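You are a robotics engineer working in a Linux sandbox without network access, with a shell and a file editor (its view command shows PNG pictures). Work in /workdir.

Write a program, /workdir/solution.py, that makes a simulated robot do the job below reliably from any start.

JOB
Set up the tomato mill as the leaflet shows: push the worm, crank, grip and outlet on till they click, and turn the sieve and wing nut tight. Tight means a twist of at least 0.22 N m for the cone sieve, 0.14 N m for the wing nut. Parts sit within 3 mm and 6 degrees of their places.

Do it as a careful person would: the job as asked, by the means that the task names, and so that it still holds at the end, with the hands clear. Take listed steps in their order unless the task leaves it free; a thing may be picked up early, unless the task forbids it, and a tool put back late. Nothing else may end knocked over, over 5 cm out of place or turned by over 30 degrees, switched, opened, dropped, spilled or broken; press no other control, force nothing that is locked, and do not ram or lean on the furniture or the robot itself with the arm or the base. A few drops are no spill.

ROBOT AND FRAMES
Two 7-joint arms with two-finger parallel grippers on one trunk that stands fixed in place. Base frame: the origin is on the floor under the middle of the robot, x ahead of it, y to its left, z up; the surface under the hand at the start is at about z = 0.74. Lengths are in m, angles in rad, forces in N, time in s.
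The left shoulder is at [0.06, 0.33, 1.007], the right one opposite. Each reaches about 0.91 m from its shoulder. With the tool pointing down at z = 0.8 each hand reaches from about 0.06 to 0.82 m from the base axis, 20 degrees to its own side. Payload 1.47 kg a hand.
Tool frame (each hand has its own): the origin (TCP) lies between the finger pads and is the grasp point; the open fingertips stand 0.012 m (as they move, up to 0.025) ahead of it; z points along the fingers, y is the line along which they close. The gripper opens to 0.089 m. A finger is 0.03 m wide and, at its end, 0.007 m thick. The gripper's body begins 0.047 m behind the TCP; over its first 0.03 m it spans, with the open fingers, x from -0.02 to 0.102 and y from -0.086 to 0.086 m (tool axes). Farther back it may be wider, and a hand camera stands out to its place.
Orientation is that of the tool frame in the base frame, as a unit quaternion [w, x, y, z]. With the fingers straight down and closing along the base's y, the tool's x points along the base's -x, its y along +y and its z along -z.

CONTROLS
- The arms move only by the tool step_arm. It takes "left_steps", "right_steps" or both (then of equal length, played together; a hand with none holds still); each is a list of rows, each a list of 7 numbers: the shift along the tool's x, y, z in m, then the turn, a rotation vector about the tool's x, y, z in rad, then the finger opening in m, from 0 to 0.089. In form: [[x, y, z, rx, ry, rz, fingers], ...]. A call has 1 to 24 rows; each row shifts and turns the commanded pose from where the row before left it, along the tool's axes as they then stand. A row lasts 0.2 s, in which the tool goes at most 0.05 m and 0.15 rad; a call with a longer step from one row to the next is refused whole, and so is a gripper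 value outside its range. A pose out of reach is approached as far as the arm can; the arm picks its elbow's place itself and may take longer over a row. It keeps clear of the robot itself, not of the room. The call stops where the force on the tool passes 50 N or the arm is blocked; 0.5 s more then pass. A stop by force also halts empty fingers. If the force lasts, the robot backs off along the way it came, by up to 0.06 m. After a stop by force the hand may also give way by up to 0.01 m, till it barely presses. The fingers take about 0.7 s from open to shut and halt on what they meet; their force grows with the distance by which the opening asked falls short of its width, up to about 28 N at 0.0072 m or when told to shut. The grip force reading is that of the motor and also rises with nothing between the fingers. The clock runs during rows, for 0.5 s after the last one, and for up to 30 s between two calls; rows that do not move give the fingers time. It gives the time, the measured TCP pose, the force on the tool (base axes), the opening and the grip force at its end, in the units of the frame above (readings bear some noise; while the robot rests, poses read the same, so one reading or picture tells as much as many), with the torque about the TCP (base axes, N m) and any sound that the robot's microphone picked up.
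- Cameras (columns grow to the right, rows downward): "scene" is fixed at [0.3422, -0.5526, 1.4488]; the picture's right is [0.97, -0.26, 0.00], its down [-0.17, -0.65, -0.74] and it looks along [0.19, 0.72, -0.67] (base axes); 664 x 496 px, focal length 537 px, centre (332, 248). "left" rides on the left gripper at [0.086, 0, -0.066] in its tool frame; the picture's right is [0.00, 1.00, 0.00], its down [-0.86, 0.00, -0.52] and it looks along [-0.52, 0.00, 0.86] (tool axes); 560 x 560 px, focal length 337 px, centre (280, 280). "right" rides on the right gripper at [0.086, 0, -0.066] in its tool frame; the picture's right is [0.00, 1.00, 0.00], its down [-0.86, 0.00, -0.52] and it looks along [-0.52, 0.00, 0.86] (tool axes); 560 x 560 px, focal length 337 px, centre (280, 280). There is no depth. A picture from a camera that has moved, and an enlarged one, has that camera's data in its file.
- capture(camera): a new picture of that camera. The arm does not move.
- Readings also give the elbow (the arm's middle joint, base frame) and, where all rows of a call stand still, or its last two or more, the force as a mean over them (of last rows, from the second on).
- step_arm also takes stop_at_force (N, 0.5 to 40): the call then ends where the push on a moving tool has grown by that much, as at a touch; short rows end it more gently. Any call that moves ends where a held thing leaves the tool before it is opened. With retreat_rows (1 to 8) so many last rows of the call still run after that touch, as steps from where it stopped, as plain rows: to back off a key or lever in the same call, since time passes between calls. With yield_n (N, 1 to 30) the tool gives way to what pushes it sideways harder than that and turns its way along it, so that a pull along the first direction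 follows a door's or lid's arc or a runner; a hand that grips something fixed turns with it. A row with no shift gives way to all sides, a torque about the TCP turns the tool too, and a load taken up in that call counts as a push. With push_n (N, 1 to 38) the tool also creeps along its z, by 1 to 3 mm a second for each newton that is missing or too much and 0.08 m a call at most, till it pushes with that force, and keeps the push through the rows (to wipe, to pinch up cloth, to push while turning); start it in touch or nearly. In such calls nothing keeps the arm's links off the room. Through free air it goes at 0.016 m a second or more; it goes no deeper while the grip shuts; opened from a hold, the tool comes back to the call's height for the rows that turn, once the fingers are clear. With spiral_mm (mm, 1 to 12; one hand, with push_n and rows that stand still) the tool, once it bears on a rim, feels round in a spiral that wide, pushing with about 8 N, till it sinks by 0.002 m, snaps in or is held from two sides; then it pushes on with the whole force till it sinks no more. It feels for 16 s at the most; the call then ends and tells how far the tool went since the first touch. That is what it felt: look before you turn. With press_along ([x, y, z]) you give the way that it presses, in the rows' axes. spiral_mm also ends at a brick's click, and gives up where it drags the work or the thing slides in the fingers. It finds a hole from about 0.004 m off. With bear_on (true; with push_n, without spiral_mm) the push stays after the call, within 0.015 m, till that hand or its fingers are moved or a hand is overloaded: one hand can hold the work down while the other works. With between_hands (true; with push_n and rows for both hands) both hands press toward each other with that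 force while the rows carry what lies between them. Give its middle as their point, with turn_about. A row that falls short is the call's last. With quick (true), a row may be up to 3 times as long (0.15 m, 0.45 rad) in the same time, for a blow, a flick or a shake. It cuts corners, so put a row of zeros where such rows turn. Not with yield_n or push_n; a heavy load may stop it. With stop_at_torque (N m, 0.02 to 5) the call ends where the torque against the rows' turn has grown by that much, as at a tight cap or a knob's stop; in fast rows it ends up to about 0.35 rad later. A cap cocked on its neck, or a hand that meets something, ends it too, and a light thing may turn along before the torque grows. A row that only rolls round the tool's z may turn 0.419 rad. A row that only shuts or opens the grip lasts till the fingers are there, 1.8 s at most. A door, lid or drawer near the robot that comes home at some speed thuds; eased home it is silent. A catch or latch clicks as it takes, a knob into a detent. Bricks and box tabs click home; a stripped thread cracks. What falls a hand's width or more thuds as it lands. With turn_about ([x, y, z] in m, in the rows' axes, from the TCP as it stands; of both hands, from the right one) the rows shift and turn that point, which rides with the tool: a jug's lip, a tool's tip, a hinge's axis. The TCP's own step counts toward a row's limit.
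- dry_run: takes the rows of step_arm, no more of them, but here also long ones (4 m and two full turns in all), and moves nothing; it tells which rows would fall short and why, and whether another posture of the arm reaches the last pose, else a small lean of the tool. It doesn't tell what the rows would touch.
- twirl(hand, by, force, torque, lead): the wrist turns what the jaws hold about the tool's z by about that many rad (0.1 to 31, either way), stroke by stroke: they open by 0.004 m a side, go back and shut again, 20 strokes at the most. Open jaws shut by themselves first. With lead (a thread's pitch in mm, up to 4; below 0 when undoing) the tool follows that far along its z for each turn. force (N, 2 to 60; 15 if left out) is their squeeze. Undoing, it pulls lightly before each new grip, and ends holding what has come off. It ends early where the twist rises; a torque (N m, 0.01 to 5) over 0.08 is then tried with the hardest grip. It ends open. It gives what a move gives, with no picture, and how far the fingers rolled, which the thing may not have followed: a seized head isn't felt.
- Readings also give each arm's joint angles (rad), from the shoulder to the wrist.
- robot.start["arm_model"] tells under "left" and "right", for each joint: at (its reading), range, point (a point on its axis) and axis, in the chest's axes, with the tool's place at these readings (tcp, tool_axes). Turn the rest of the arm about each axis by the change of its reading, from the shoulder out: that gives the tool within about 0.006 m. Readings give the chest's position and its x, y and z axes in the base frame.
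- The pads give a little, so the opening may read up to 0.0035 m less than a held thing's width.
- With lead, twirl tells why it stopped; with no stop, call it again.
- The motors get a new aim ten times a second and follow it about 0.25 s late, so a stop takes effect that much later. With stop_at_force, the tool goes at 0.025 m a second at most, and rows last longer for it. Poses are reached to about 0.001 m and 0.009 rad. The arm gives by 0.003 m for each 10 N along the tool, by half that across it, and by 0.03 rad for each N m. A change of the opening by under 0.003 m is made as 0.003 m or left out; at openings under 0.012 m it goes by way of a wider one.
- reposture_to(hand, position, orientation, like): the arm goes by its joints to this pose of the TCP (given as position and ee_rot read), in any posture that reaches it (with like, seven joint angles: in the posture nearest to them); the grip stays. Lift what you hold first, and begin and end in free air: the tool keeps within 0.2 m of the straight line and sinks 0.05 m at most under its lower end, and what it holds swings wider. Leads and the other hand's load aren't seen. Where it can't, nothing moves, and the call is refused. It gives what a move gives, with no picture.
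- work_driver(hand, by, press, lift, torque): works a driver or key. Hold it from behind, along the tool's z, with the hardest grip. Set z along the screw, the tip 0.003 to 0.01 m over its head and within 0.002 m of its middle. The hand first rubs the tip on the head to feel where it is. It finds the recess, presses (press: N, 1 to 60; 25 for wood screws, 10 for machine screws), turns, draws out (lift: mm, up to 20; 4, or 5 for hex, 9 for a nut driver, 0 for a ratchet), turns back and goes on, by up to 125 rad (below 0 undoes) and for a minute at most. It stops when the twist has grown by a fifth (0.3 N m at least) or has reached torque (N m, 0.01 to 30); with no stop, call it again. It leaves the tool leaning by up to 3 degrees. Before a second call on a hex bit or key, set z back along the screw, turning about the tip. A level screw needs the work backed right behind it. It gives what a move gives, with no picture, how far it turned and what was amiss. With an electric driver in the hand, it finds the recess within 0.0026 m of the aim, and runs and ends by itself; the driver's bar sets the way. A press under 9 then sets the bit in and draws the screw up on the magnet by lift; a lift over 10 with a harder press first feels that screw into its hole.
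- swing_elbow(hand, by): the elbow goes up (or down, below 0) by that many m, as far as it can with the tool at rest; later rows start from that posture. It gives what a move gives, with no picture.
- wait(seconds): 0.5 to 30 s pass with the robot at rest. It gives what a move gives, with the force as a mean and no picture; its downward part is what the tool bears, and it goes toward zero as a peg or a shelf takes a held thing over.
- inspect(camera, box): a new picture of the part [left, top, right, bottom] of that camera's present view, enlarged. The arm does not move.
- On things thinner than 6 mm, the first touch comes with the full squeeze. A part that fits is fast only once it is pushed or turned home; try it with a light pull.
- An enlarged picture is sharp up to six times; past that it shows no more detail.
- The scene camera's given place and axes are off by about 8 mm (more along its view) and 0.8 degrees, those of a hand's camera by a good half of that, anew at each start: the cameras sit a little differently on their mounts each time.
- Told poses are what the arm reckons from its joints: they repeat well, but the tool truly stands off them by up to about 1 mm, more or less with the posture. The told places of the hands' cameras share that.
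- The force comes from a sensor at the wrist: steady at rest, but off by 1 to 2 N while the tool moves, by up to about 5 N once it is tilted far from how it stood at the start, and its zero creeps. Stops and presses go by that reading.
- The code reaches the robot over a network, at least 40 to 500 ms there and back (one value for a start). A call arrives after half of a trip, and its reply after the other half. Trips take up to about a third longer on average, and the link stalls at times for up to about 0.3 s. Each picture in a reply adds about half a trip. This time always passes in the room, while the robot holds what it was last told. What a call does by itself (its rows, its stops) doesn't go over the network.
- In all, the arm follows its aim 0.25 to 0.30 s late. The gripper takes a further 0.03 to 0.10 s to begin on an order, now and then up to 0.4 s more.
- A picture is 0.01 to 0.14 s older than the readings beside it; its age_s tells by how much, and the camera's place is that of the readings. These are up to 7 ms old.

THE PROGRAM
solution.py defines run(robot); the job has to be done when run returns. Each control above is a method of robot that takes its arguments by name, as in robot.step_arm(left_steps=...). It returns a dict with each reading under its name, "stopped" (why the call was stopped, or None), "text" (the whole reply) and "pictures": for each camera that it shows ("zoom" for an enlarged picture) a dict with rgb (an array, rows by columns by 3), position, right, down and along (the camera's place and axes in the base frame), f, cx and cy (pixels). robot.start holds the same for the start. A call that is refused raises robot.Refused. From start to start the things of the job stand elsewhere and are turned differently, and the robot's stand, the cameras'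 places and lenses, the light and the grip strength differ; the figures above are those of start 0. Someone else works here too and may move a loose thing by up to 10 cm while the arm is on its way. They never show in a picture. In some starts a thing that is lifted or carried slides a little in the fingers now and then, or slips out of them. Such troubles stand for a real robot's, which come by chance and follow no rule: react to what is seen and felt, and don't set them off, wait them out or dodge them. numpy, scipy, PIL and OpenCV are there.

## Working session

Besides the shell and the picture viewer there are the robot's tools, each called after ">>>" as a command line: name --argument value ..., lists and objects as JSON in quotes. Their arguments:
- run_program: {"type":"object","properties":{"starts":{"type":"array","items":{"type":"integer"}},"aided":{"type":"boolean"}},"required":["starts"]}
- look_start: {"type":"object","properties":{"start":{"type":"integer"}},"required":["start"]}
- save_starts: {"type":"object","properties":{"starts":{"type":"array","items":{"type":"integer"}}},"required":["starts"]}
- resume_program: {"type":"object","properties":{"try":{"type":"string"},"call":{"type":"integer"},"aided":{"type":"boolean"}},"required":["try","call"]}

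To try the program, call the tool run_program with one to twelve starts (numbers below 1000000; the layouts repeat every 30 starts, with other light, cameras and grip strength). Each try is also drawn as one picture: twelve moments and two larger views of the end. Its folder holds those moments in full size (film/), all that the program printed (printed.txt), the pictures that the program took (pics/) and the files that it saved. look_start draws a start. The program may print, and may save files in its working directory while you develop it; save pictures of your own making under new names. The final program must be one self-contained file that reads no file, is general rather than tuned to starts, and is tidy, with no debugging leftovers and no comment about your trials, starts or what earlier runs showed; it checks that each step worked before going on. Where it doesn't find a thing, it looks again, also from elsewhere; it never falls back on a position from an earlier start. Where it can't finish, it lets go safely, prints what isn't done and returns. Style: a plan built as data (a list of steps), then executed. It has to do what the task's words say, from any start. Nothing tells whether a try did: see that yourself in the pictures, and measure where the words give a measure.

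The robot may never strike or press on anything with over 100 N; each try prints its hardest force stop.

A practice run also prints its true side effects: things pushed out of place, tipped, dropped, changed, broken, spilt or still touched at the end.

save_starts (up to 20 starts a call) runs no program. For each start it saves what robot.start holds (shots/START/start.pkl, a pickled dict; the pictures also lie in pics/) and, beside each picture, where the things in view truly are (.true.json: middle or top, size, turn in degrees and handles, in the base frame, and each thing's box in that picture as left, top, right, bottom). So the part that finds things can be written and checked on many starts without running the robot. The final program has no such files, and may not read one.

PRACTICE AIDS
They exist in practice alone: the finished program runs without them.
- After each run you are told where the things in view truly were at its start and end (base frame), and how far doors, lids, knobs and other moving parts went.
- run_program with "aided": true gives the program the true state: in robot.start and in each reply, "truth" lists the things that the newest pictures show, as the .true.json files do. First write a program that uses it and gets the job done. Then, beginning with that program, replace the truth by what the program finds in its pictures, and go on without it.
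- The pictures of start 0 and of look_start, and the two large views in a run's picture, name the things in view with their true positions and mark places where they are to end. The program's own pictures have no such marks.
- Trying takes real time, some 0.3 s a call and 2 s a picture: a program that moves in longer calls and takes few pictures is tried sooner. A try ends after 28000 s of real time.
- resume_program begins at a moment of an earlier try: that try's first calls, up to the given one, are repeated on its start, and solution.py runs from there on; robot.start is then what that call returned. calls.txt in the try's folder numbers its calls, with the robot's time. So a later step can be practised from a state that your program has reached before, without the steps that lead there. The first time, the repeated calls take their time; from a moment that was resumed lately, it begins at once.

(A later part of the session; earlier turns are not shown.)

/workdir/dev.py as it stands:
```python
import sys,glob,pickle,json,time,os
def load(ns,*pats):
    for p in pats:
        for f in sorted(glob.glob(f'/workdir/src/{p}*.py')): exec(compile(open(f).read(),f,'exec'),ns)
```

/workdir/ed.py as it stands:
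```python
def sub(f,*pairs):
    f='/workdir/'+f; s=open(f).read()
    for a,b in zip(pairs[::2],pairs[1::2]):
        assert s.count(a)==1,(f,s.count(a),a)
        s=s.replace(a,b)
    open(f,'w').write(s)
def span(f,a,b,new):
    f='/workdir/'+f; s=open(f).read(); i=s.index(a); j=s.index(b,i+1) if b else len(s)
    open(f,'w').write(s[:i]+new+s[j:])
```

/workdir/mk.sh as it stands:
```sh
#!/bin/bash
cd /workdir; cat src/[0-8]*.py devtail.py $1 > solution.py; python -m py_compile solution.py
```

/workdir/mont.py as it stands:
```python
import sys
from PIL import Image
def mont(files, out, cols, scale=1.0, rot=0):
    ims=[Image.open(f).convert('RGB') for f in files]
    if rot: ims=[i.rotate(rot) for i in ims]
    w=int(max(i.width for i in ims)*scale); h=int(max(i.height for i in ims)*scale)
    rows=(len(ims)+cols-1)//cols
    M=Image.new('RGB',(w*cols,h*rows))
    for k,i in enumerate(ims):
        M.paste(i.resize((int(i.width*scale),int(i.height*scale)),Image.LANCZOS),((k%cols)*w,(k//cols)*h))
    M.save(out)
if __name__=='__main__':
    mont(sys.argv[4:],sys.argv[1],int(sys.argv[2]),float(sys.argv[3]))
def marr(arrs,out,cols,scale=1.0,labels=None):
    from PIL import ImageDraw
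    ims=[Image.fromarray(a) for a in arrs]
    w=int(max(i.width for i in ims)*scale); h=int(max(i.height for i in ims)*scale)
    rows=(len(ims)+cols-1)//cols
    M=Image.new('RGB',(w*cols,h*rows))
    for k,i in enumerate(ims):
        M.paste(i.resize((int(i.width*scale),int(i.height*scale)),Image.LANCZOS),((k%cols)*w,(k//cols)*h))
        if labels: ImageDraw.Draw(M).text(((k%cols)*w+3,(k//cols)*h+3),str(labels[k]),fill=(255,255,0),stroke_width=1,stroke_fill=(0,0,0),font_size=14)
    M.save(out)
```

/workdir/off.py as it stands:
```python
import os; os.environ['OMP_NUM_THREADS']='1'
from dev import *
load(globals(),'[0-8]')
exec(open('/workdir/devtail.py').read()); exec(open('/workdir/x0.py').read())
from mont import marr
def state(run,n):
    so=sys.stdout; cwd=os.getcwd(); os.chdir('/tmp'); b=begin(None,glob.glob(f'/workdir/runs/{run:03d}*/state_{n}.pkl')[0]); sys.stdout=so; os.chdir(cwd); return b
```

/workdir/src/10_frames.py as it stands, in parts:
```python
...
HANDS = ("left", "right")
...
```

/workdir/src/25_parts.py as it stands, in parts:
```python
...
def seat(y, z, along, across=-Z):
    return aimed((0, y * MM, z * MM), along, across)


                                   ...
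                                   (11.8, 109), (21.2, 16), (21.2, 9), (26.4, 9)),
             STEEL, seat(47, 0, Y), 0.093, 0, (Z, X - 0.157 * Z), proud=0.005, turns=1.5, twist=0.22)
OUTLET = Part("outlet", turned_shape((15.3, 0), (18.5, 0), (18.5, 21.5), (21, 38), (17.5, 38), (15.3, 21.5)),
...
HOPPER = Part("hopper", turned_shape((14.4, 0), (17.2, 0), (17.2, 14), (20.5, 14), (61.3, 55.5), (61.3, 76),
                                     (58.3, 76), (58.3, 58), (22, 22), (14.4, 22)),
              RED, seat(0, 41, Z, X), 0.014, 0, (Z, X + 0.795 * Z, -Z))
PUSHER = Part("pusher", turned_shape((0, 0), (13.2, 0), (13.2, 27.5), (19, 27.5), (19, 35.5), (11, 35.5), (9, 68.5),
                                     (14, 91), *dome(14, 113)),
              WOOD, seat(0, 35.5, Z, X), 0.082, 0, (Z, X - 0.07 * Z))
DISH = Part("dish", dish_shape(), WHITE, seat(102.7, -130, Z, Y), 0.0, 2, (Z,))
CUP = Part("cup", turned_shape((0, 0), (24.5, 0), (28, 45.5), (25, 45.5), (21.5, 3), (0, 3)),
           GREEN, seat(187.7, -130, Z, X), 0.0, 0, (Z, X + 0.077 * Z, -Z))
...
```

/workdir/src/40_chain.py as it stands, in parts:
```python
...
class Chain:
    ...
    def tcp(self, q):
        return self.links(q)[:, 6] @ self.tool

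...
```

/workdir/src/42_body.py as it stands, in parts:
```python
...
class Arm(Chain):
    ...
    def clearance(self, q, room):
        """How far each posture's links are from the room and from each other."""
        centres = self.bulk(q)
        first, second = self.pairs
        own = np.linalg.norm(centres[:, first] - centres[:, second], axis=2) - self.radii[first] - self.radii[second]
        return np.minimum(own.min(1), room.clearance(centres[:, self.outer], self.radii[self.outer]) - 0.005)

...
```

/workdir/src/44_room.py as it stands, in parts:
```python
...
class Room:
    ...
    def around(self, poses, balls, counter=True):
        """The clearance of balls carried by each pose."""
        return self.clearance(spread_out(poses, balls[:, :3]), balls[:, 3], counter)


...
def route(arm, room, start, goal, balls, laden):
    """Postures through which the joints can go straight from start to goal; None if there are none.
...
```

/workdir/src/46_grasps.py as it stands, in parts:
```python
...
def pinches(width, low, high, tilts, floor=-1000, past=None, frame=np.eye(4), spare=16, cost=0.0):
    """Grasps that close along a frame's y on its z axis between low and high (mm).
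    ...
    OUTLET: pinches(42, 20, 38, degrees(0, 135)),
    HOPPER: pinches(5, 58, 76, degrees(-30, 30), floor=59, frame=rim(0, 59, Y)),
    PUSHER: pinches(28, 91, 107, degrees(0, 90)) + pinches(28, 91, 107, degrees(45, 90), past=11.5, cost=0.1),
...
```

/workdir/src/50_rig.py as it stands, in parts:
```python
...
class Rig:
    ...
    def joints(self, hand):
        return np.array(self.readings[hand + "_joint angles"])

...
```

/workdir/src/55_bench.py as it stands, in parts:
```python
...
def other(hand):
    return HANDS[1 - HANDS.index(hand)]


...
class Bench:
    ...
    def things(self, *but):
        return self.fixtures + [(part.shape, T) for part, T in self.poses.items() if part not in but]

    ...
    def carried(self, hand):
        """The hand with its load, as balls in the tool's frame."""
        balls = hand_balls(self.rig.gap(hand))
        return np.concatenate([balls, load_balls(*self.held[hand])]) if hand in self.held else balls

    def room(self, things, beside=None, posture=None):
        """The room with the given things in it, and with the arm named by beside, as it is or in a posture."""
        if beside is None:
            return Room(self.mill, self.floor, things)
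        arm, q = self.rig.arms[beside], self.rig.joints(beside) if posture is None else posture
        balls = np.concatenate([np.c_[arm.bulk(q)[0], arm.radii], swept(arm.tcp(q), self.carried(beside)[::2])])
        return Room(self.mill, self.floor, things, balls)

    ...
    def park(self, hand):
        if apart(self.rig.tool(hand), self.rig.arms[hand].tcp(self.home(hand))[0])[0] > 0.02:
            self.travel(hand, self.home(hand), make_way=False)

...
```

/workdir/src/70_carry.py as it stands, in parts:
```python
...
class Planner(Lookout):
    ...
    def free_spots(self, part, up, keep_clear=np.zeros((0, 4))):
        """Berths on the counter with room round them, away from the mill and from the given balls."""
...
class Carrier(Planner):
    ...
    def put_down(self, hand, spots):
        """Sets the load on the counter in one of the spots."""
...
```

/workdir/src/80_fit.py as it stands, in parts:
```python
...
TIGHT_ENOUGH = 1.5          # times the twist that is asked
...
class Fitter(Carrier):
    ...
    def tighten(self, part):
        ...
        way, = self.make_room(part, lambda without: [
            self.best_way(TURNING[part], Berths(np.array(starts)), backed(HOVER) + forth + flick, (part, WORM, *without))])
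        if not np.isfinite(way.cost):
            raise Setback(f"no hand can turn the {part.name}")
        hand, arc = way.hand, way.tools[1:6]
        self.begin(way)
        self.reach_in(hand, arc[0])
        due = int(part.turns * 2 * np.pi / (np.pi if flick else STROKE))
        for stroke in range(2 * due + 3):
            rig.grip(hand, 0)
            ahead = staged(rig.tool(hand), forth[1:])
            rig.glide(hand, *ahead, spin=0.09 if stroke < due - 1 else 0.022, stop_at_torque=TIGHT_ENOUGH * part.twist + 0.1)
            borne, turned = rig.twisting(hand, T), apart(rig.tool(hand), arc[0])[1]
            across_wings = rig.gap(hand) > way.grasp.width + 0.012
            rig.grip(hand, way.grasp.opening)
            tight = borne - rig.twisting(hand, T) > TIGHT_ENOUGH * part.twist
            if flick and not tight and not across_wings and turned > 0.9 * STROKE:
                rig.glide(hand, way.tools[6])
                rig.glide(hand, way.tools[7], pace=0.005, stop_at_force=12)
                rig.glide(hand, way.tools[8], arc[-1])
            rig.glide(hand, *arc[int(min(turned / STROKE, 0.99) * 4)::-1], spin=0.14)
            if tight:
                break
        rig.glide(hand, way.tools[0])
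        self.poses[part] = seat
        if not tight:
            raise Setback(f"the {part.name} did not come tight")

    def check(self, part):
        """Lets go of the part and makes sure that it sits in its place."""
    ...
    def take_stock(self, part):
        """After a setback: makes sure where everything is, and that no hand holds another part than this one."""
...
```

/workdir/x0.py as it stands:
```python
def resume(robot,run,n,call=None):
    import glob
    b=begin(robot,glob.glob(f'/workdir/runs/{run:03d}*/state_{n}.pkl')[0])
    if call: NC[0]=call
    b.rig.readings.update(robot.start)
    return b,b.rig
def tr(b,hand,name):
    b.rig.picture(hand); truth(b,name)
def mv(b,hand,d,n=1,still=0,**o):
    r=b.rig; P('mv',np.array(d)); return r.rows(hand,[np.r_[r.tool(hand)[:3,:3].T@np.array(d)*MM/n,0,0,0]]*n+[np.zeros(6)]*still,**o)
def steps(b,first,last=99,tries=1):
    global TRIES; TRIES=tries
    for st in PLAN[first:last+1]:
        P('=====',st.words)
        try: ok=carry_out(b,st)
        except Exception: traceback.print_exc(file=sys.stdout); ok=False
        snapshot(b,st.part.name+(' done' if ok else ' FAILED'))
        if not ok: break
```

View /workdir/v/m1.png

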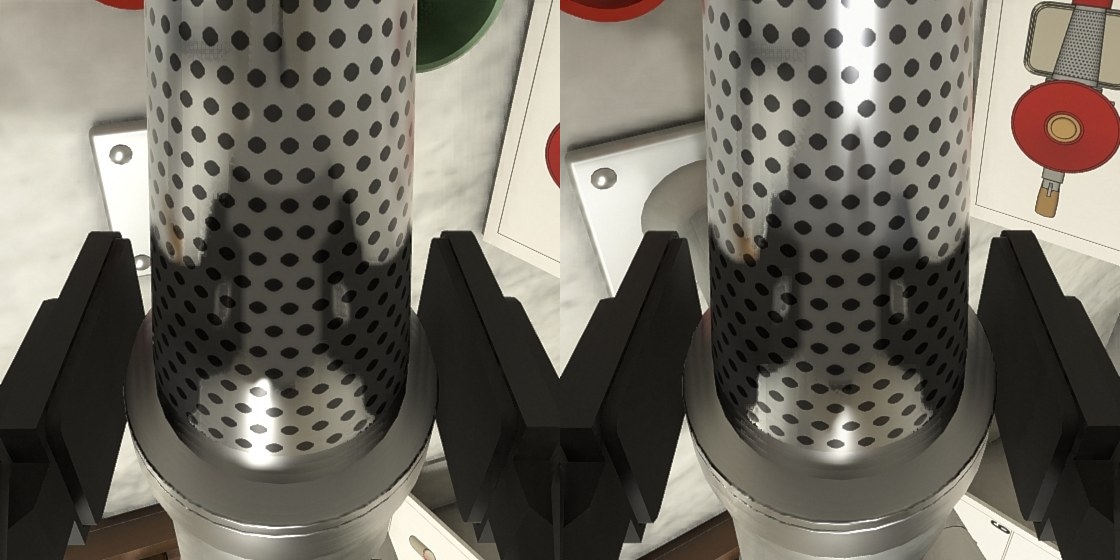

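```bash
cd /workdir && python - <<'E'
from ed import *
sub('src/25_parts.py',"seat(47, 0, Y), 0.093, 0, (Z, X - 0.157 * Z), proud=0.005, turns=1.5","seat(47.6, 0, Y), 0.093, 0, (Z, X - 0.157 * Z), proud=0.003, turns=0.5")
sub('src/80_fit.py','''        for stroke in range(2 * due + 3):
''','''        held_fast = 0
        for stroke in range(2 * due + 6):
''','''stop_at_torque=TIGHT_ENOUGH * part.twist + 0.1)''','''stop_at_torque=2 * part.twist + 0.08)''',
'''            if tight:
                break
''','''            held_fast = held_fast + 1 if tight else 0
            if held_fast == 2:
                break
''','''        if not tight:
            raise''','''        if held_fast < 2:
            raise''')
E
cat > e3.py <<'E'
def run(robot):
    b,r=resume(robot,40,608)
    steps(b,6,99,1)
E
./mk.sh "x0.py e3.py"
```

```text
(no output)
```

>>> resume_program --try "040_start0" --call 608 --aided true

```text
start 0: the program ran to its end; ended at 1122 s after 49 calls; force stops 0; side effects: none; picture: runs/042_start0/film.png
truly, at the start (base frame, m): brass bush middle [0.642, -0.152, 0.745], turned -152.0 degrees; red hopper middle [0.436, 0.39, 0.778], turned 28.0 degrees; beech pusher middle [0.498, -0.118, 0.796], turned 177.0 degrees; sauce dish middle [0.657, 0.298, 0.758], turned 63.0 degrees; skin cup middle [0.721, 0.121, 0.763], turned 150.0 degrees; white worm middle [0.431, 0.171, 0.766], turned 88.0 degrees; cone sieve middle [0.515, 0.238, 0.794], turned 110.0 degrees; skin outlet middle [0.631, 0.141, 0.759], turned -26.0 degrees; mill crank middle [0.501, -0.019, 0.752], turned -9.0 degrees; wing nut middle [0.377, -0.178, 0.753], turned 72.0 degrees; crank grip middle [0.706, -0.129, 0.768], turned -20.0 degrees; oak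 stave middle [0.545, -0.249, 0.801], turned -180.0 degrees; worm rest middle [0.43, 0.16, 0.751], turned -92.0 degrees
truly, at the end (base frame, m): brass bush middle [0.65, -0.032, 0.87], turned -180.0 degrees; red hopper middle [0.649, 0.019, 0.945], turned -91.0 degrees; beech pusher middle [0.44, -0.019, 0.796], turned 177.0 degrees; sauce dish middle [0.657, 0.298, 0.758], turned 63.0 degrees; skin cup middle [0.721, 0.121, 0.763], turned 150.0 degrees; cone sieve middle [0.65, 0.121, 0.87], turned -180.0 degrees; skin outlet middle [0.65, 0.184, 0.87], turned 0.0 degrees; mill crank middle [0.65, -0.062, 0.825], turned 179.0 degrees; wing nut middle [0.65, -0.07, 0.87], turned -180.0 degrees; crank grip middle [0.649, -0.086, 0.78], turned 0.0 degrees; worm rest middle [0.43, 0.16, 0.751], turned -92.0 degrees; oak stave middle [0.585, -0.249, 0.801], turned -180.0 degrees; oak stave middle [0.545, -0.249, 0.801], turned -180.0 degrees; oak stave middle [0.625, -0.249, 0.801], turned -180.0 degrees; oak spacer middle [0.425, -0.37, 0.755], turned 90.0 degrees; oak stave middle [0.665, -0.249, 0.801], turned -180.0 degrees
```

```bash
cd /workdir && ./sh 260 4 0.6 | grep -v " wait \|glance"
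```

```text
/workdir/runs/042_start0
[608] ===== push the outlet on till it clicks
[608] > put_on (outlet)
[608] < handling (outlet . . ()) (Way(0.22 left w42 tilt60 at [ -19. 121. -130.] z [ 0.87 -0. -0.5 ]) Way(0.15 left w42 tilt60 at [ 0. 148. -0.] z [-0. -0.5 -0.87])) cpu 1.6
[608] > pick (outlet Way(0.22 left w42 tilt60 at [ -19. 121. -130.] z [ 0.87 -0. -0.5 ]))
 609 t=1051.4 l p=[-16.5 65.99 67.28] F=[ 0.3 -1.2 0.7] M=[0.16 0.07 0.04] g=57.6/0.0 
 610 t=1054.8 reposture_to l p=[-18.9 87.67 116.79] F=[ 0.2 -1.4 0.5] M=[0.18 0.05 0.06] g=57.6/0.1 dq 0.02 
 611 t=1056.1 reposture_to l p=[-156.98 -108.91 118.74] F=[ 0.3 -0.9 1.4] M=[0.19 0.12 0.04] g=57.6/0.0 dq 0.04 
 612 t=1058.4 reposture_to l p=[-80.4 121.62 -64.81] F=[-0.3 -1. 1.1] M=[0.07 0.12 0.14] g=57.6/0.0 dq 0.03 
[614] close_look left outlet 0.87 [631.74 140.28 758.97] moved [0.6 0. ]
 617 t=1061.7 l p=[-70.2 121.61 -71.08] F=[-0.3 -1.1 0.9] M=[0.07 0.1 0.13] g=57.6/0.0 
 618 t=1064.3 l {stop_at_force: 5} p=[-29.12 122.05 -95.01] F=[ 0. -0.9 0.6] M=[0.05 0.09 0.11] g=57.6/0.0 
 619 t=1065.9 l p=[-29.12 122.15 -95.01] F=[ 0. -0.9 0.9] M=[0.05 0.1 0.12] g=41.6/27.5 
 620 t=1067.8 l p=[-28.59 122.3 -55.51] F=[ 0.1 -1.1 0.5] M=[0.07 0.09 0.14] g=41.6/27.6 
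[621] load outlet 0.7568924747815513 change in tool [ 1.46 -0.05 -0.58 0.4 -2.72 0.61] middle [-18.9 122.12 -69.93]
[621] TRUTH skin outlet [-18.31 122.65 -71.02] yaw -26.0 tilt 0 {}
[621] > line_up (left .)
 622 t=1069.7 reposture_to l p=[-139.57 131.07 -36.48] F=[-0.3 -1.8 0.5] M=[0.16 0.09 0.19] g=41.6/27.7 dq 0.02 
 623 t=1072.4 reposture_to l p=[ -3.73 201.18 9.87] F=[ 0.1 -0.9 0.6] M=[0.15 0.06 0.06] g=41.6/27.4 dq 0.04 
[625] load outlet 0.7041515244477379 change in tool [ 0.09 -0. 0. 0.28 -0.18 0.35] middle [ 0.26 187.11 0.19]
[625] TRUTH skin outlet [ 0.69 186.65 -1.02] yaw 3.0 tilt 88 {}
 626 t=1074.9 l p=[ -5.11 196.08 8.99] F=[-0.1 -1. 0.8] M=[0.18 0.05 0.07] g=41.6/28.1 
[626] < line_up (left .) . cpu 0.4
[626] > slide (left . . .)
 627 t=1076.9 l {stop_at_force: 4} p=[ -5.21 190.78 8.49] F=[-0.1 -0.1 0.8] M=[0.15 0.05 0.07] g=41.6/27.6 STOP | stopped in row 6 (left hand): dF
 628 t=1079.6 l {push_n: 5, yield_n: 2} p=[ -4.71 190.38 8.09] F=[ 0.4 5.3 -0.6] M=[0.26 0.06 0.05] g=41.6/27.8 
 629 t=1082.3 l {push_n: 6, spiral_mm: 3} p=[ -5.32 181.58 9.3 ] F=[-0.2 -0.1 0.9] M=[0.21 0.06 0.08] g=41.6/28.0 STOP | the left tool went since the first touch: [-0.0006, -0.0088, 0.0012] | stopped in row 2 (left hand): it sank and bears again, or is held fr
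[629] < slide (left . . .) True cpu 0.0
[629] > click (outlet)
 630 t=1084.4 l {push_n: 8, yield_n: 2} p=[ -5.22 181.18 9.2 ] F=[-2. 8.3 1.6] M=[0.27 0.06 0.01] g=41.6/27.5 
 631 t=1086.5 l {push_n: 12, yield_n: 2} p=[ -5.22 180.68 9.4 ] F=[-0.4 11.6 0.1] M=[0.34 0.04 0.1 ] g=41.6/28.4 
 632 t=1088.5 l {push_n: 16, yield_n: 2} p=[ -5.42 179.38 9.2 ] F=[-2.8 15.4 1.9] M=[0.41 0.04 0.14] g=41.1/27.4 | heard: snap
 633 t=1091.2 l {push_n: 1, yield_n: 2} p=[ -5.52 179.68 9.4 ] F=[0.7 1.6 0.6] M=[0.21 0.03 0.17] g=41.1/28.0 
 634 t=1092.3 l p=[ -5.72 177.68 9.5 ] F=[ 0. -1.2 1. ] M=[0.2 0.07 0.08] g=53.2/0.2 
 635 t=1094.0 l p=[-34.02 205.62 54.37] F=[-0.3 -0.8 0.6] M=[0.14 0.04 0.07] g=53.2/0.0 
[635] > check (outlet)
[636] on mill outlet 0.91 222 [-0.38 0.41 0.02] tilt 0.1 roll -29.8 middle [ -0.25 165.52 0.4 ]
[636] TRUTH skin outlet [ -0.31 165.65 -0.02] yaw 0.0 tilt 90 {}
[636] SNAPSHOT outlet done real 75s cpu 7s
[636] ===== set the hopper in the throat
[636] > put_on (hopper)
[636] < handling (hopper . . ()) (Way(0.09 left w5 tilt30 at [-215. 371. -131.] z [-0.48 0.13 -0.87]) Way(0.09 left w5 tilt30 at [-0. 0. 41.] z [ 0.35 -0.35 -0.87])) cpu 1.8
[636] > pick (hopper Way(0.09 left w5 tilt30 at [-215. 371. -131.] z [-0.48 0.13 -0.87]))
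 637 t=1097.6 l p=[-33.66 205.64 54.78] F=[ 0. -1. 1.] M=[0.18 0.08 0.07] g=21.1/0.0 
 638 t=1099.3 reposture_to l p=[-116.47 168.09 65.61] F=[ 0.2 -1.5 1. ] M=[ 0.25 0.03 -0.02] g=21.1/0.1 dq 0.04 
 639 t=1100.9 reposture_to l p=[-196.01 305.61 8.55] F=[ 0.6 -1.2 0.8] M=[ 0.12 0.04 -0.07] g=21.1/0.2 dq 0.02 
[641] close_look left hopper 0.82 [436.43 390.16 777.66] moved [0.91 0. ]
 644 t=1104.1 l p=[-200.86 307.04 -1.56] F=[ 0.8 -1. 0.7] M=[ 0.11 0.07 -0.07] g=21.1/0.1 
 645 t=1106.7 l {stop_at_force: 5} p=[-223.94 313.63 -44.16] F=[ 0.8 -1.1 1. ] M=[ 0.12 0.03 -0.07] g=21.1/0.1 
 646 t=1107.8 l p=[-224.04 313.83 -44.16] F=[ 0.6 -1. 1. ] M=[ 0.08 0.01 -0.07] g=6.8/27.4 
 647 t=1109.7 l p=[-223.44 313.49 -3.76] F=[ 0.5 -1.2 0.2] M=[ 0.1 0.01 -0.08] g=6.8/27.9 
[648] load hopper 0.635243152248333 change in tool [-0.58 -0.2 -0.34 1.01 -0.85 -1.36] middle [-214.89 373.16 -50.79]
[648] TRUTH red hopper [-215.31 372.65 -50.02] yaw 30.0 tilt 1 {}
[648] > line_up (left .)
 649 t=1112.4 reposture_to l p=[-129.49 138.31 153.38] F=[ 0.4 -0.7 0.2] M=[0.03 0.09 0.03] g=6.8/27.2 dq 0.03 
 650 t=1113.7 reposture_to l p=[-46.08 38.52 153.46] F=[ 0.4 -1.5 0.4] M=[0.17 0.13 0.11] g=6.8/27.8 dq 0.01 
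[652] load hopper 0.8560408783360973 change in tool [-0.74 0.54 -0.1 0.26 0.89 -0.8 ] middle [ 0.44 0.25 106.03]
[652] TRUTH red hopper [ -1.31 0.65 105.98] yaw -90.0 tilt 1 {}
 653 t=1116.2 l p=[-46.34 37.16 146.97] F=[ 0.4 -1.3 0.2] M=[0.14 0.12 0.08] g=6.8/27.7 
[653] < line_up (left .) . cpu 0.6
[653] > slide (left . . .)
 654 t=1119.3 l {stop_at_force: 4} p=[-45.36 37.02 122.87] F=[ 0.3 -1.1 0.2] M=[0.12 0.07 0.08] g=6.8/27.4 
[654] < slide (left . . .) True cpu 0.0
[654] > check (hopper)
 655 t=1120.3 l p=[-45.36 37.02 122.87] F=[ 0.2 -1.1 0.7] M=[0.09 0.06 0.08] g=18.7/0.0 
 656 t=1122.0 l p=[-66.25 14.82 175.13] F=[ 0.7 -1. 0.5] M=[0.08 0.11 0.08] g=18.7/0.1 
[657] on mill hopper 0.77 182 [-0.01 -0.12 -3.31] tilt 0.0 roll -120.0 middle [-0.03 -0.11 75.69]
[657] TRUTH red hopper [-1.31 0.65 74.98] yaw -91.0 tilt 0 {}
set the hopper in the throat: the hopper is 3.3 mm and 0 degrees off its place
[657] SNAPSHOT hopper FAILED real 117s cpu 11s
```

```bash
cd /workdir && python - <<'E'
from ed import *
sub('src/25_parts.py',"seat(0, 41, Z, X), 0.014","seat(0, 37.4, Z, X), 0.0176","seat(0, 35.5, Z, X)","seat(0, 31.5, Z, X)")
sub('src/46_grasps.py',"pinches(5, 58, 76","pinches(6.5, 58, 76")
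E
cat > e3.py <<'E'
def run(robot):
    b,r=resume(robot,42,657)
    b.check(HOPPER)
    steps(b,8,99,1)
    for h in HANDS: b.park(h)
E
./mk.sh "x0.py e3.py"
```

```text
(no output)
```

>>> resume_program --try "042_start0" --call 657 --aided true

```text
start 0: the program ran to its end; ended at 1149 s after 16 calls; force stops 0; side effects: none; picture: runs/043_start0/film.png
truly, at the start (base frame, m): brass bush middle [0.642, -0.152, 0.745], turned -152.0 degrees; red hopper middle [0.436, 0.39, 0.778], turned 28.0 degrees; beech pusher middle [0.498, -0.118, 0.796], turned 177.0 degrees; sauce dish middle [0.657, 0.298, 0.758], turned 63.0 degrees; skin cup middle [0.721, 0.121, 0.763], turned 150.0 degrees; white worm middle [0.431, 0.171, 0.766], turned 88.0 degrees; cone sieve middle [0.515, 0.238, 0.794], turned 110.0 degrees; skin outlet middle [0.631, 0.141, 0.759], turned -26.0 degrees; mill crank middle [0.501, -0.019, 0.752], turned -9.0 degrees; wing nut middle [0.377, -0.178, 0.753], turned 72.0 degrees; crank grip middle [0.706, -0.129, 0.768], turned -20.0 degrees; oak stave middle [0.545, -0.249, 0.801], turned -180.0 degrees; worm rest middle [0.43, 0.16, 0.751], turned -92.0 degrees
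truly, at the end (base frame, m): brass bush middle [0.65, -0.032, 0.87], turned -180.0 degrees; red hopper middle [0.649, 0.019, 0.945], turned -91.0 degrees; beech pusher middle [0.394, -0.089, 0.757], turned 147.0 degrees; sauce dish middle [0.657, 0.298, 0.758], turned 63.0 degrees; skin cup middle [0.721, 0.121, 0.763], turned 150.0 degrees; cone sieve middle [0.65, 0.121, 0.87], turned -180.0 degrees; skin outlet middle [0.65, 0.184, 0.87], turned 0.0 degrees; mill crank middle [0.65, -0.062, 0.825], turned 179.0 degrees; wing nut middle [0.65, -0.07, 0.87], turned -180.0 degrees; crank grip middle [0.649, -0.086, 0.78], turned 0.0 degrees; oak spacer middle [0.425, -0.37, 0.755], turned 90.0 degrees; oak stave middle [0.545, -0.301, 0.801], turned -180.0 degrees; oak stave middle [0.545, -0.249, 0.801], turned -180.0 degrees; strainer disc middle [0.44, -0.265, 0.752], turned 90.0 degrees; oak stave middle [0.585, -0.301, 0.801], turned -180.0 degrees; oak stave middle [0.585, -0.249, 0.801], turned -180.0 degrees
```

```bash
cd /workdir && ./sh 260 4 0.6 | grep -v " wait \|glance"
```

```text
/workdir/runs/043_start0
[657] > check (hopper)
[658] on mill hopper 0.82 185 [-0.06 -0.17 -0.09] tilt 0.1 roll -119.9 middle [-0.11 -0.15 75.31]
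[658] TRUTH red hopper [-1.31 0.65 74.98] yaw -91.0 tilt 0 {}
[658] ===== stand the pusher in the hopper
[658] > put_on (pusher)
[658] < handling (pusher . . ()) (Way(0.05 left w28 tilt30 at [-210. -39. -131.] z [ 0.25 0.43 -0.87]) Way(0.03 left w28 tilt30 at [-0. 0. 31.] z [ 0.5 -0. -0.87])) cpu 4.3
[658] > pick (pusher Way(0.05 left w28 tilt30 at [-210. -39. -131.] z [ 0.25 0.43 -0.87]))
 659 t=1130.0 reposture_to l p=[-146.24 -34.85 127.79] F=[ 0.6 -1.2 0.7] M=[0.12 0.1 0.08] g=18.7/0.0 dq 0.06 
 660 t=1131.2 reposture_to l p=[-227.09 -69.32 31.57] F=[ 0.4 -1.3 0.4] M=[0.13 0.06 0.07] g=18.7/0.0 dq 0.01 
 662 t=1133.5 l p=[-227.59 -70.02 31.88] F=[ 0.3 -1.3 0.8] M=[0.1 0.08 0.07] g=44.0/0.1 
[663] close_look left pusher 0.71 [441.49 -19.18 795.64] moved [1.73 0. ]
[665] close_look left cup 0.77 [724.02 121.49 763.05] moved [3.07 0. ]
[666] close_look left dish 0.61 [659.66 298.52 757.94] moved [2.03 0.16]
 667 t=1136.6 l p=[-224.41 -63.72 20.72] F=[ 0.3 -1.4 0.7] M=[0.11 0.06 0.07] g=44.0/0.0 
 668 t=1139.2 l {stop_at_force: 5} p=[-211.79 -43.48 -20.76] F=[ 0.6 -1.2 0.7] M=[0.09 0.1 0.08] g=44.0/0.1 
 669 t=1140.8 l p=[-211.69 -43.48 -20.56] F=[ 0.5 -1.3 0.9] M=[0.09 0.1 0.08] g=27.5/28.1 
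 670 t=1142.6 l p=[-211.77 -43.64 19.14] F=[ 0.3 -1.2 0.7] M=[0.09 0.07 0.07] g=0.0/18.3 STOP | stopped in row 5 (left hand): the held thing left the tool; the commanded pose is now the measured one
stand the pusher in the hopper: the pusher left the fingers
[671] SNAPSHOT pusher FAILED real 128s cpu 8s
 672 t=1148.0 reposture_to l p=[-271.73 300.18 285.87] F=[ 0.4 -1.2 0.8] M=[0.17 0.06 0.01] g=0.0/18.6 dq 0.02 
```

```bash
cd /workdir && cat > e3.py <<'E'
def run(robot):
    b,r=resume(robot,43,671)
    b.take_stock(PUSHER)
    steps(b,8,99,3)
    for h in HANDS: b.park(h)
E
./mk.sh "x0.py e3.py"
```

```text
(no output)
```

>>> resume_program --try "043_start0" --call 671 --aided true

```text
start 0: the program ran to its end; ended at 1290 s after 32 calls; force stops 0; side effects: tm cup is still touched; picture: runs/044_start0/film.png
truly, at the start (base frame, m): brass bush middle [0.642, -0.152, 0.745], turned -152.0 degrees; red hopper middle [0.436, 0.39, 0.778], turned 28.0 degrees; beech pusher middle [0.498, -0.118, 0.796], turned 177.0 degrees; sauce dish middle [0.657, 0.298, 0.758], turned 63.0 degrees; skin cup middle [0.721, 0.121, 0.763], turned 150.0 degrees; white worm middle [0.431, 0.171, 0.766], turned 88.0 degrees; cone sieve middle [0.515, 0.238, 0.794], turned 110.0 degrees; skin outlet middle [0.631, 0.141, 0.759], turned -26.0 degrees; mill crank middle [0.501, -0.019, 0.752], turned -9.0 degrees; wing nut middle [0.377, -0.178, 0.753], turned 72.0 degrees; crank grip middle [0.706, -0.129, 0.768], turned -20.0 degrees; oak stave middle [0.545, -0.249, 0.801], turned -180.0 degrees; worm rest middle [0.43, 0.16, 0.751], turned -92.0 degrees
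truly, at the end (base frame, m): brass bush middle [0.65, -0.032, 0.87], turned -180.0 degrees; red hopper middle [0.649, 0.019, 0.945], turned -90.0 degrees; beech pusher middle [0.648, 0.019, 0.958], turned 117.0 degrees; sauce dish middle [0.657, 0.298, 0.758], turned 63.0 degrees; skin cup middle [0.392, 0.337, 1.127], turned 20.0 degrees; cone sieve middle [0.65, 0.121, 0.87], turned -180.0 degrees; skin outlet middle [0.65, 0.184, 0.87], turned 0.0 degrees; mill crank middle [0.65, -0.062, 0.825], turned 179.0 degrees; wing nut middle [0.65, -0.07, 0.87], turned -180.0 degrees; crank grip middle [0.649, -0.086, 0.78], turned 0.0 degrees; oak spacer middle [0.425, -0.37, 0.755], turned 90.0 degrees; oak stave middle [0.545, -0.301, 0.801], turned -180.0 degrees; oak stave middle [0.545, -0.249, 0.801], turned -180.0 degrees; strainer disc middle [0.44, -0.265, 0.752], turned 90.0 degrees; oak stave middle [0.585, -0.301, 0.801], turned -180.0 degrees; oak stave middle [0.585, -0.249, 0.801], turned -180.0 degrees
```

```bash
cd /workdir && ./sh 260 4 0.6 | grep -v " wait \|glance"
```

```text
/workdir/runs/044_start0
[672] load pusher 0.7148369744961436 change in tool [ 0.4 -0.08 0.6 -0.12 -1.03 0.09] middle [-208.33 -37.51 -35.27]
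[672] TRUTH beech pusher [-209.31 -38.35 -34.02] yaw 177.0 tilt 0 {}
[672] ===== stand the pusher in the hopper
[672] > put_on (pusher)
[672] > line_up (left .)
 673 t=1152.7 reposture_to l p=[-127.49 -81.73 269.41] F=[ 0.4 -1.3 0.6] M=[0.18 0.1 0.07] g=27.5/27.9 dq 0.02 
 674 t=1154.5 reposture_to l p=[ -7.57 -2.39 237.16] F=[ 0.2 -1. 0.7] M=[0.13 0.1 0.08] g=27.5/27.8 dq 0.01 
[676] load pusher 0.7096900220057953 change in tool [-0.39 -0.02 0.2 -0.06 0.47 -0.07] middle [ -0.9 -2.08 182.5 ]
[676] TRUTH beech pusher [ -2.31 -1.35 183.98] yaw 117.0 tilt 1 {}
 677 t=1158.0 l p=[ -5.04 1.68 229.08] F=[ 0.3 -1. 0.6] M=[0.11 0.11 0.07] g=27.5/28.0 
 678 t=1158.9 l p=[ -6.74 0.08 231.27] F=[ 0.3 -1. 0.5] M=[0.11 0.11 0.08] g=27.5/27.4 
[678] < line_up (left .) . cpu 5.1
[678] > slide (left . . .)
 679 t=1164.4 l {stop_at_force: 4} p=[ -7.51 0.25 183.77] F=[ 0.2 -0.8 0.4] M=[0.1 0.09 0.06] g=27.5/28.1 
 680 t=1169.7 l {stop_at_force: 4} p=[ -8.08 0.12 140.67] F=[-0.1 -0.8 3.8] M=[0.15 0.16 0.09] g=27.5/28.1 
[680] < slide (left . . .) True cpu 0.0
[680] > check (pusher)
 681 t=1170.8 l p=[ -8.38 0.22 137.97] F=[ 0.2 -0.9 0.6] M=[0.12 0.07 0.07] g=39.2/0.0 
 682 t=1172.6 l p=[-38.31 -0.37 190.35] F=[ 0.5 -0.8 1. ] M=[0.1 0.14 0.07] g=39.2/0.1 
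[683] on mill pusher 0.80 151 [-1.75 -0.18 -1.91] tilt 0.3 roll -60.1 middle [-1.49 -0.15 86.09]
[683] TRUTH beech pusher [-2.31 0.65 87.98] yaw 117.0 tilt 0 {}
stand the pusher in the hopper: the pusher is 2.6 mm and 0 degrees off its place
[683] > check (pusher)
[684] on mill pusher 0.83 150 [-0.78 -0.21 -2.01] tilt 0.2 roll -60.1 middle [-1.01 -0.15 85.99]
[684] TRUTH beech pusher [-2.31 0.65 87.98] yaw 117.0 tilt 0 {}
[684] SNAPSHOT pusher done real 76s cpu 9s
[684] ===== set the cup under the outlet
[684] > put_on (cup)
[684] > set_aside (cup . .)
[684] < handling (cup . . ()) (Way(0.60 left w56 tilt75 at [-190. -40. -130.] z [ 0.84 0.48 -0.26]) Way(0.72 left w56 tilt75 at [ 0. 188. -130.] z [ 0.68 0.68 -0.26])) cpu 0.8
[684] < handling (cup . . ()) (Way(0.16 left w56 tilt75 at [-179. -20. -106.] z [ 0.09 0.16 -0.98]) Way(0.72 left w56 tilt75 at [ 0. 188. -130.] z [ 0.68 0.68 -0.26])) cpu 0.8
[684] < handling (cup . .) (Way(0.82 left w7 tilt20 at [ 71. 102. -130.] z [ 0.09 -0.33 -0.94]) Way(1.73 left w7 tilt20 at [-190. -40. -130.] z [-0. -0.34 -0.94])) cpu 9.1
[684] > pick (cup Way(0.82 left w7 tilt20 at [ 71. 102. -130.] z [ 0.09 -0.33 -0.94]))
 685 t=1191.6 l p=[-37.96 0.47 189.88] F=[ 0.1 -1.2 0.9] M=[0.14 0.08 0.09] g=23.1/0.1 
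 686 t=1193.4 reposture_to l p=[ 6.15 108.92 189.63] F=[ 0.1 -1.1 0.7] M=[0.17 0.04 0.04] g=23.1/0.1 dq 0.01 
 687 t=1195.0 reposture_to l p=[ 89.01 132.6 -25.12] F=[ 0.5 -1.3 1.4] M=[0.24 0.05 0. ] g=23.1/0.0 dq 0.04 
[689] close_look left cup 0.62 [721.69 120.75 763.14] moved [0.98 0. ]
[692] close_look right dish 0.56 [658.04 293.94 757.76] moved [3.44 0.5 ]
 693 t=1199.0 l p=[ 89.73 129.06 -36.2 ] F=[ 0.1 -1.1 1.1] M=[0.19 0.03 0.01] g=23.1/0.0 
 694 t=1202.3 l {stop_at_force: 5} p=[ 93.21 113.76 -79.4 ] F=[ 0.1 -0.8 1.3] M=[0.17 0.03 0.01] g=23.1/0.1 
 695 t=1203.2 l {stop_at_force: 4} p=[ 93.21 112.56 -80.5 ] F=[ 0. -1.1 1. ] M=[0.19 0.01 0.02] g=23.1/0.0 
 696 t=1204.3 l p=[ 93.71 112.15 -79.2 ] F=[ 0.6 -1. 3.3] M=[0.16 0.14 0.01] g=10.8/27.4 
 697 t=1206.2 l p=[ 93.31 112.46 -40.8 ] F=[ 0.2 -1.3 0.1] M=[0.22 0.02 0.02] g=10.8/28.1 
[698] load cup 0.7930960938830085 change in tool [-0.13 -1.73 -0.96 1.89 2.12 0.87] middle [ 73.96 102.54 -66.62]
[698] TRUTH skin cup [ 73.69 103.65 -68.02] yaw 149.0 tilt 3 {}
[698] > put_down (left .)
[698] > line_up (left .)
set the cup under the outlet: the left arm finds no free way
[699] load cup 0.7929184830378606 change in tool [-0.04 0.08 -0.03 0.44 0.16 0.14] middle [ 74.13 102.35 -66.67]
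[699] TRUTH skin cup [ 73.69 102.65 -68.02] yaw 149.0 tilt 3 {}
[699] > put_on (cup)
[699] > line_up (left .)
[699] > put_down (left .)
[699] > line_up (left .)
set the cup under the outlet: the left arm finds no free way
[700] load cup 0.7949433406468469 change in tool [-0.04 0.03 -0. 0.12 0.14 0.01] middle [ 74.16 102.32 -66.71]
[700] TRUTH skin cup [ 73.69 102.65 -68.02] yaw 149.0 tilt 3 {}
[700] > put_on (cup)
[700] > line_up (left .)
[700] > put_down (left .)
[700] > line_up (left .)
set the cup under the outlet: the left arm finds no free way
[700] SNAPSHOT cup FAILED real 278s cpu 103s
 701 t=1283.8 reposture_to l p=[113.31 159.07 29.53] F=[-0.1 -1. 0.3] M=[ 0.17 -0.01 0.03] g=10.3/27.5 dq 0.03 
 702 t=1289.0 reposture_to l p=[-271.16 300.44 286.04] F=[ 0.5 -1.1 0.5] M=[ 0.14 0.09 -0.01] g=9.7/27.6 dq 0.01 
```

```bash
cd /workdir && cat > t12.py <<'E'
from off import *
import off
np.set_printoptions(precision=2,suppress=True,linewidth=200)
b=state(44,700); r=b.rig; hand='left'
def tv(hand,q,**k):
    arm=r.arms[hand]; room=b.room(b.things(),other(hand)); qs=np.linspace(r.joints(hand),q,30); print(hand,r.joints(hand),q,(arm.tcp(qs[[0,-1]])[:,:3,3]-ORG)*1000)
    print(arm.clearance(qs,room)*1000,room.around(arm.tcp(qs),b.carried(hand))*1000,sep='\n')
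    t=time.time(); print(route(arm,room,r.joints(hand),q,b.carried(hand),True),time.time()-t); sys.exit()
b.travel=tv
b.put_down(hand,b.free_spots(CUP,Z))
E
python t12.py; cat df.py t10.py
```

```text
[700] > put_down (left .)
[700] > line_up (left .)
left [ 0.29  0.89 -0.15  1.19  0.53  0.97 -1.38] [ 0.4   0.4   0.23  2.05  0.35  0.58 -1.24] [[  93.02  114.06  -39.96]
 [-167.63  -36.25  -57.92]]
[ 35.    35.    35.    35.    35.    35.    27.29  19.41  11.72   4.4   -2.97  -9.37 -15.85 -21.94 -26.63 -30.67 -32.7  -33.05 -32.77 -30.69 -26.76 -21.71 -14.65  -6.99   0.49   8.46  17.6   26.45  35.    35.  ]
[ 10.97   4.36  -1.24  -8.25  -9.67 -15.56 -21.24 -25.78 -26.89 -26.05 -25.75 -24.71 -25.44 -25.15 -26.57 -30.73 -30.35 -30.23 -26.88 -24.62 -23.44 -19.68 -14.84  -8.79  -2.15   5.45  13.5   22.66  22.8   22.  ]
None 21.662635803222656
from dv import *
np.set_printoptions(precision=2)
def dimfit(build,d0,items,sp_extra=(),reaches=(2,1.5,1,.7,.5,.5),dsig=1.0,count=900):
    """items: (view, kwargs, place(xe), cover)"""
    names=list(d0); nd=len(names); sp=np.r_[np.full(nd,dsig),sp_extra]; x=np.zeros(len(sp)); E=np.eye(len(x))
    for reach in reaches:
        terms=[]; cache={}
        for v,kw,place,cov in items:
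            key=str(kw)
            if key not in cache: cache[key]=[build(**kw,**{k:d0[k]+(x+e)[j] for j,k in enumerate(names)}) for e in [0]+list(E[:nd]*1e-5)]
            s0,*sh=cache[key]
            s=Sight(v,s0,lambda x:place(x[nd:]),cov,count); pts,px,n,c=s.trace(x)
            if len(pts)<5: continue
            mv=[(v.project(apply(s.place(x),b.on_edges(*s.marks)))-px)/1e-5 for b in sh]+[(v.project(apply(s.place(x+e*1e-6),pts))-px)/1e-6 for e in E[nd:]]
            J=(np.array(mv)*n).sum(-1).T*sp; sc=s.scale(x); w=max(2,reach*MM*sc); f,cl,rk=v.edges_across(px,n,w)
            terms.append((J,f,cl*rk,w,np.where(c,1,.5)/(1+(.4*MM*sc)**2)))
        step=np.zeros(len(x))
        for nar in np.geomspace(.7,.25,12):
            M,b=np.eye(len(x)),-x/sp
            for J,f,cl,w,tr in terms:
                near=cl*np.exp(-.5*((f-(J@step)[:,None])/(nar*w))**2); t=near.sum(1); wt=tr/(t+.3)
                M+=J.T@(J*(wt*t)[:,None]); b+=J.T@(wt*(near*f).sum(1))
            step=np.linalg.solve(M,b)
        x+=step*sp
    d={k:round(float(d0[k]+x[j]),2) for j,k in enumerate(names)}; print(build.__name__,d)
    return d,x[nd:]
Shape.surface=lambda s,c:None
from df import *
V=runviews(22); V.update(runviews(23)); V.update(runviews(27))
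import pickle
S=pickle.load(open('runs/022_start0/state_248.pkl','rb')); S0=pickle.load(open('runs/021_start0/state_220.pkl','rb'))
def nut(r,h,a,b,c,top,d,e,f,t,bore,ch,cw):
    wing = [(9.8, a), (b, c), (b, top-ch), (b-cw, top), (d, top), (e, h)]
    return Shape(lathe([(bore, 0), (r, 0), (r, h), (bore, h), (bore, 0)]),
                 *[prism(wing, -t, t, aimed((0, 0, 0), -side * Y, side * X)) for side in (1, -1)])
G=S['mill']@NUT.seat@shift(z=.0025); A=G@turn(Z*np.radians(166))
Ts={225:S0['poses']['wing nut'],248:G@turn(Z*np.radians(235)),262:A,272:A,275:A}
items=[]
for k,(n,T) in enumerate(Ts.items()):
    v=V[n]; items.append((v,dict(r=10,f=0),(lambda v,T,k:lambda x:inverse(v.camera)@nudged(T,x[6*k:6*k+6],(0,0,.012)))(v,T,k),v.cover()))
d,x=dimfit(nut,dict(h=14.5,a=4,b=21,c=11,top=25,d=13,e=9,t=2,bore=4.3,ch=2,cw=2),items,np.r_[.003,.003,.0003,1e-4,1e-4,.1,np.tile((.001,.001,.001,.003,.05,.003),4)]); print(x.reshape(-1,6)*1000)
sh=nut(r=10,f=0,**d)
ims=[draw(V[n],sh,nudged(T,x[6*k:6*k+6],(0,0,.012)),V[n].rgb.copy()) for k,(n,T) in enumerate(Ts.items())]
marr(ims,'v/m1.png',3,0.9)
```

```bash
cd /workdir && cat dv.py mont.py; python mont.py v/m1.png 4 0.7 runs/036*/{487,495}*.jpg runs/043*/{663,658}*.jpg runs/044*/{672,683,689,698}*.jpg runs/042*/{641,648,621}*.jpg runs/044*/692*.jpg
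```

```text
from dev import *
load(globals(),'00','10','2','3')
from mont import *
np.set_printoptions(precision=3,suppress=True,linewidth=200)
def draw(v,shape,T,im,things=(),n=300):
    s=Sight(v,shape,lambda x:inverse(v.camera)@T,v.cover(things),n); _,px,n,c=s.trace(0); su=s.support(0)
    for p,k in zip(px,su): cv2.circle(im,tuple(np.round(p*16).astype(int).tolist()),10,(0,255,0) if k>0.4 else (0,80,255),-1,cv2.LINE_AA,4)
    return im
NAMES={'white worm':'worm','brass bush':'bush','mill crank':'crank','wing nut':'wing nut','crank grip':'grip','cone sieve':'sieve','skin outlet':'outlet','red hopper':'hopper','beech pusher':'pusher','sauce dish':'dish','skin cup':'cup'}
def truth(i):
    out={}
    for f in glob.glob(f'/workdir/shots/{i}/pics/*.true.json'):
        for t in json.load(open(f))['things']: out[NAMES.get(t['name'],t['name'])]=t
    return out
def pic(f):
    d=json.load(open(f[:-4]+'.json')); d['rgb']=np.array(Image.open(f).convert('RGB')); return d
def mkeye(d):
    e=Eye.__new__(Eye); e.__dict__.update(d); return e
def rundir(r): return sorted(glob.glob(f'/workdir/runs/{int(r):03d}*'))[-1]
def runviews(r,only=None):
    d=rundir(r); fs=[f for f in sorted(glob.glob(d+'/pics/*.png'),key=lambda f:int(os.path.basename(f).split('_')[0])) if '/000_' not in f]
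    M=pickle.load(open(d+'/meta.pkl','rb')); fs=fs[-len(M):]
    return {m['n']:View(pic(f),mkeye(m['eye']),m['gap']) for m,f in zip(M,fs) if m and (only is None or m['n'] in only)}
import sys
from PIL import Image
def mont(files, out, cols, scale=1.0, rot=0):
    ims=[Image.open(f).convert('RGB') for f in files]
    if rot: ims=[i.rotate(rot) for i in ims]
    w=int(max(i.width for i in ims)*scale); h=int(max(i.height for i in ims)*scale)
    rows=(len(ims)+cols-1)//cols
    M=Image.new('RGB',(w*cols,h*rows))
    for k,i in enumerate(ims):
        M.paste(i.resize((int(i.width*scale),int(i.height*scale)),Image.LANCZOS),((k%cols)*w,(k//cols)*h))
    M.save(out)
if __name__=='__main__':
    mont(sys.argv[4:],sys.argv[1],int(sys.argv[2]),float(sys.argv[3]))
def marr(arrs,out,cols,scale=1.0,labels=None):
    from PIL import ImageDraw
    ims=[Image.fromarray(a) for a in arrs]
    w=int(max(i.width for i in ims)*scale); h=int(max(i.height for i in ims)*scale)
    rows=(len(ims)+cols-1)//cols
    M=Image.new('RGB',(w*cols,h*rows))
    for k,i in enumerate(ims):
        M.paste(i.resize((int(i.width*scale),int(i.height*scale)),Image.LANCZOS),((k%cols)*w,(k//cols)*h))
        if labels: ImageDraw.Draw(M).text(((k%cols)*w+3,(k//cols)*h+3),str(labels[k]),fill=(255,255,0),stroke_width=1,stroke_fill=(0,0,0),font_size=14)
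    M.save(out)
```

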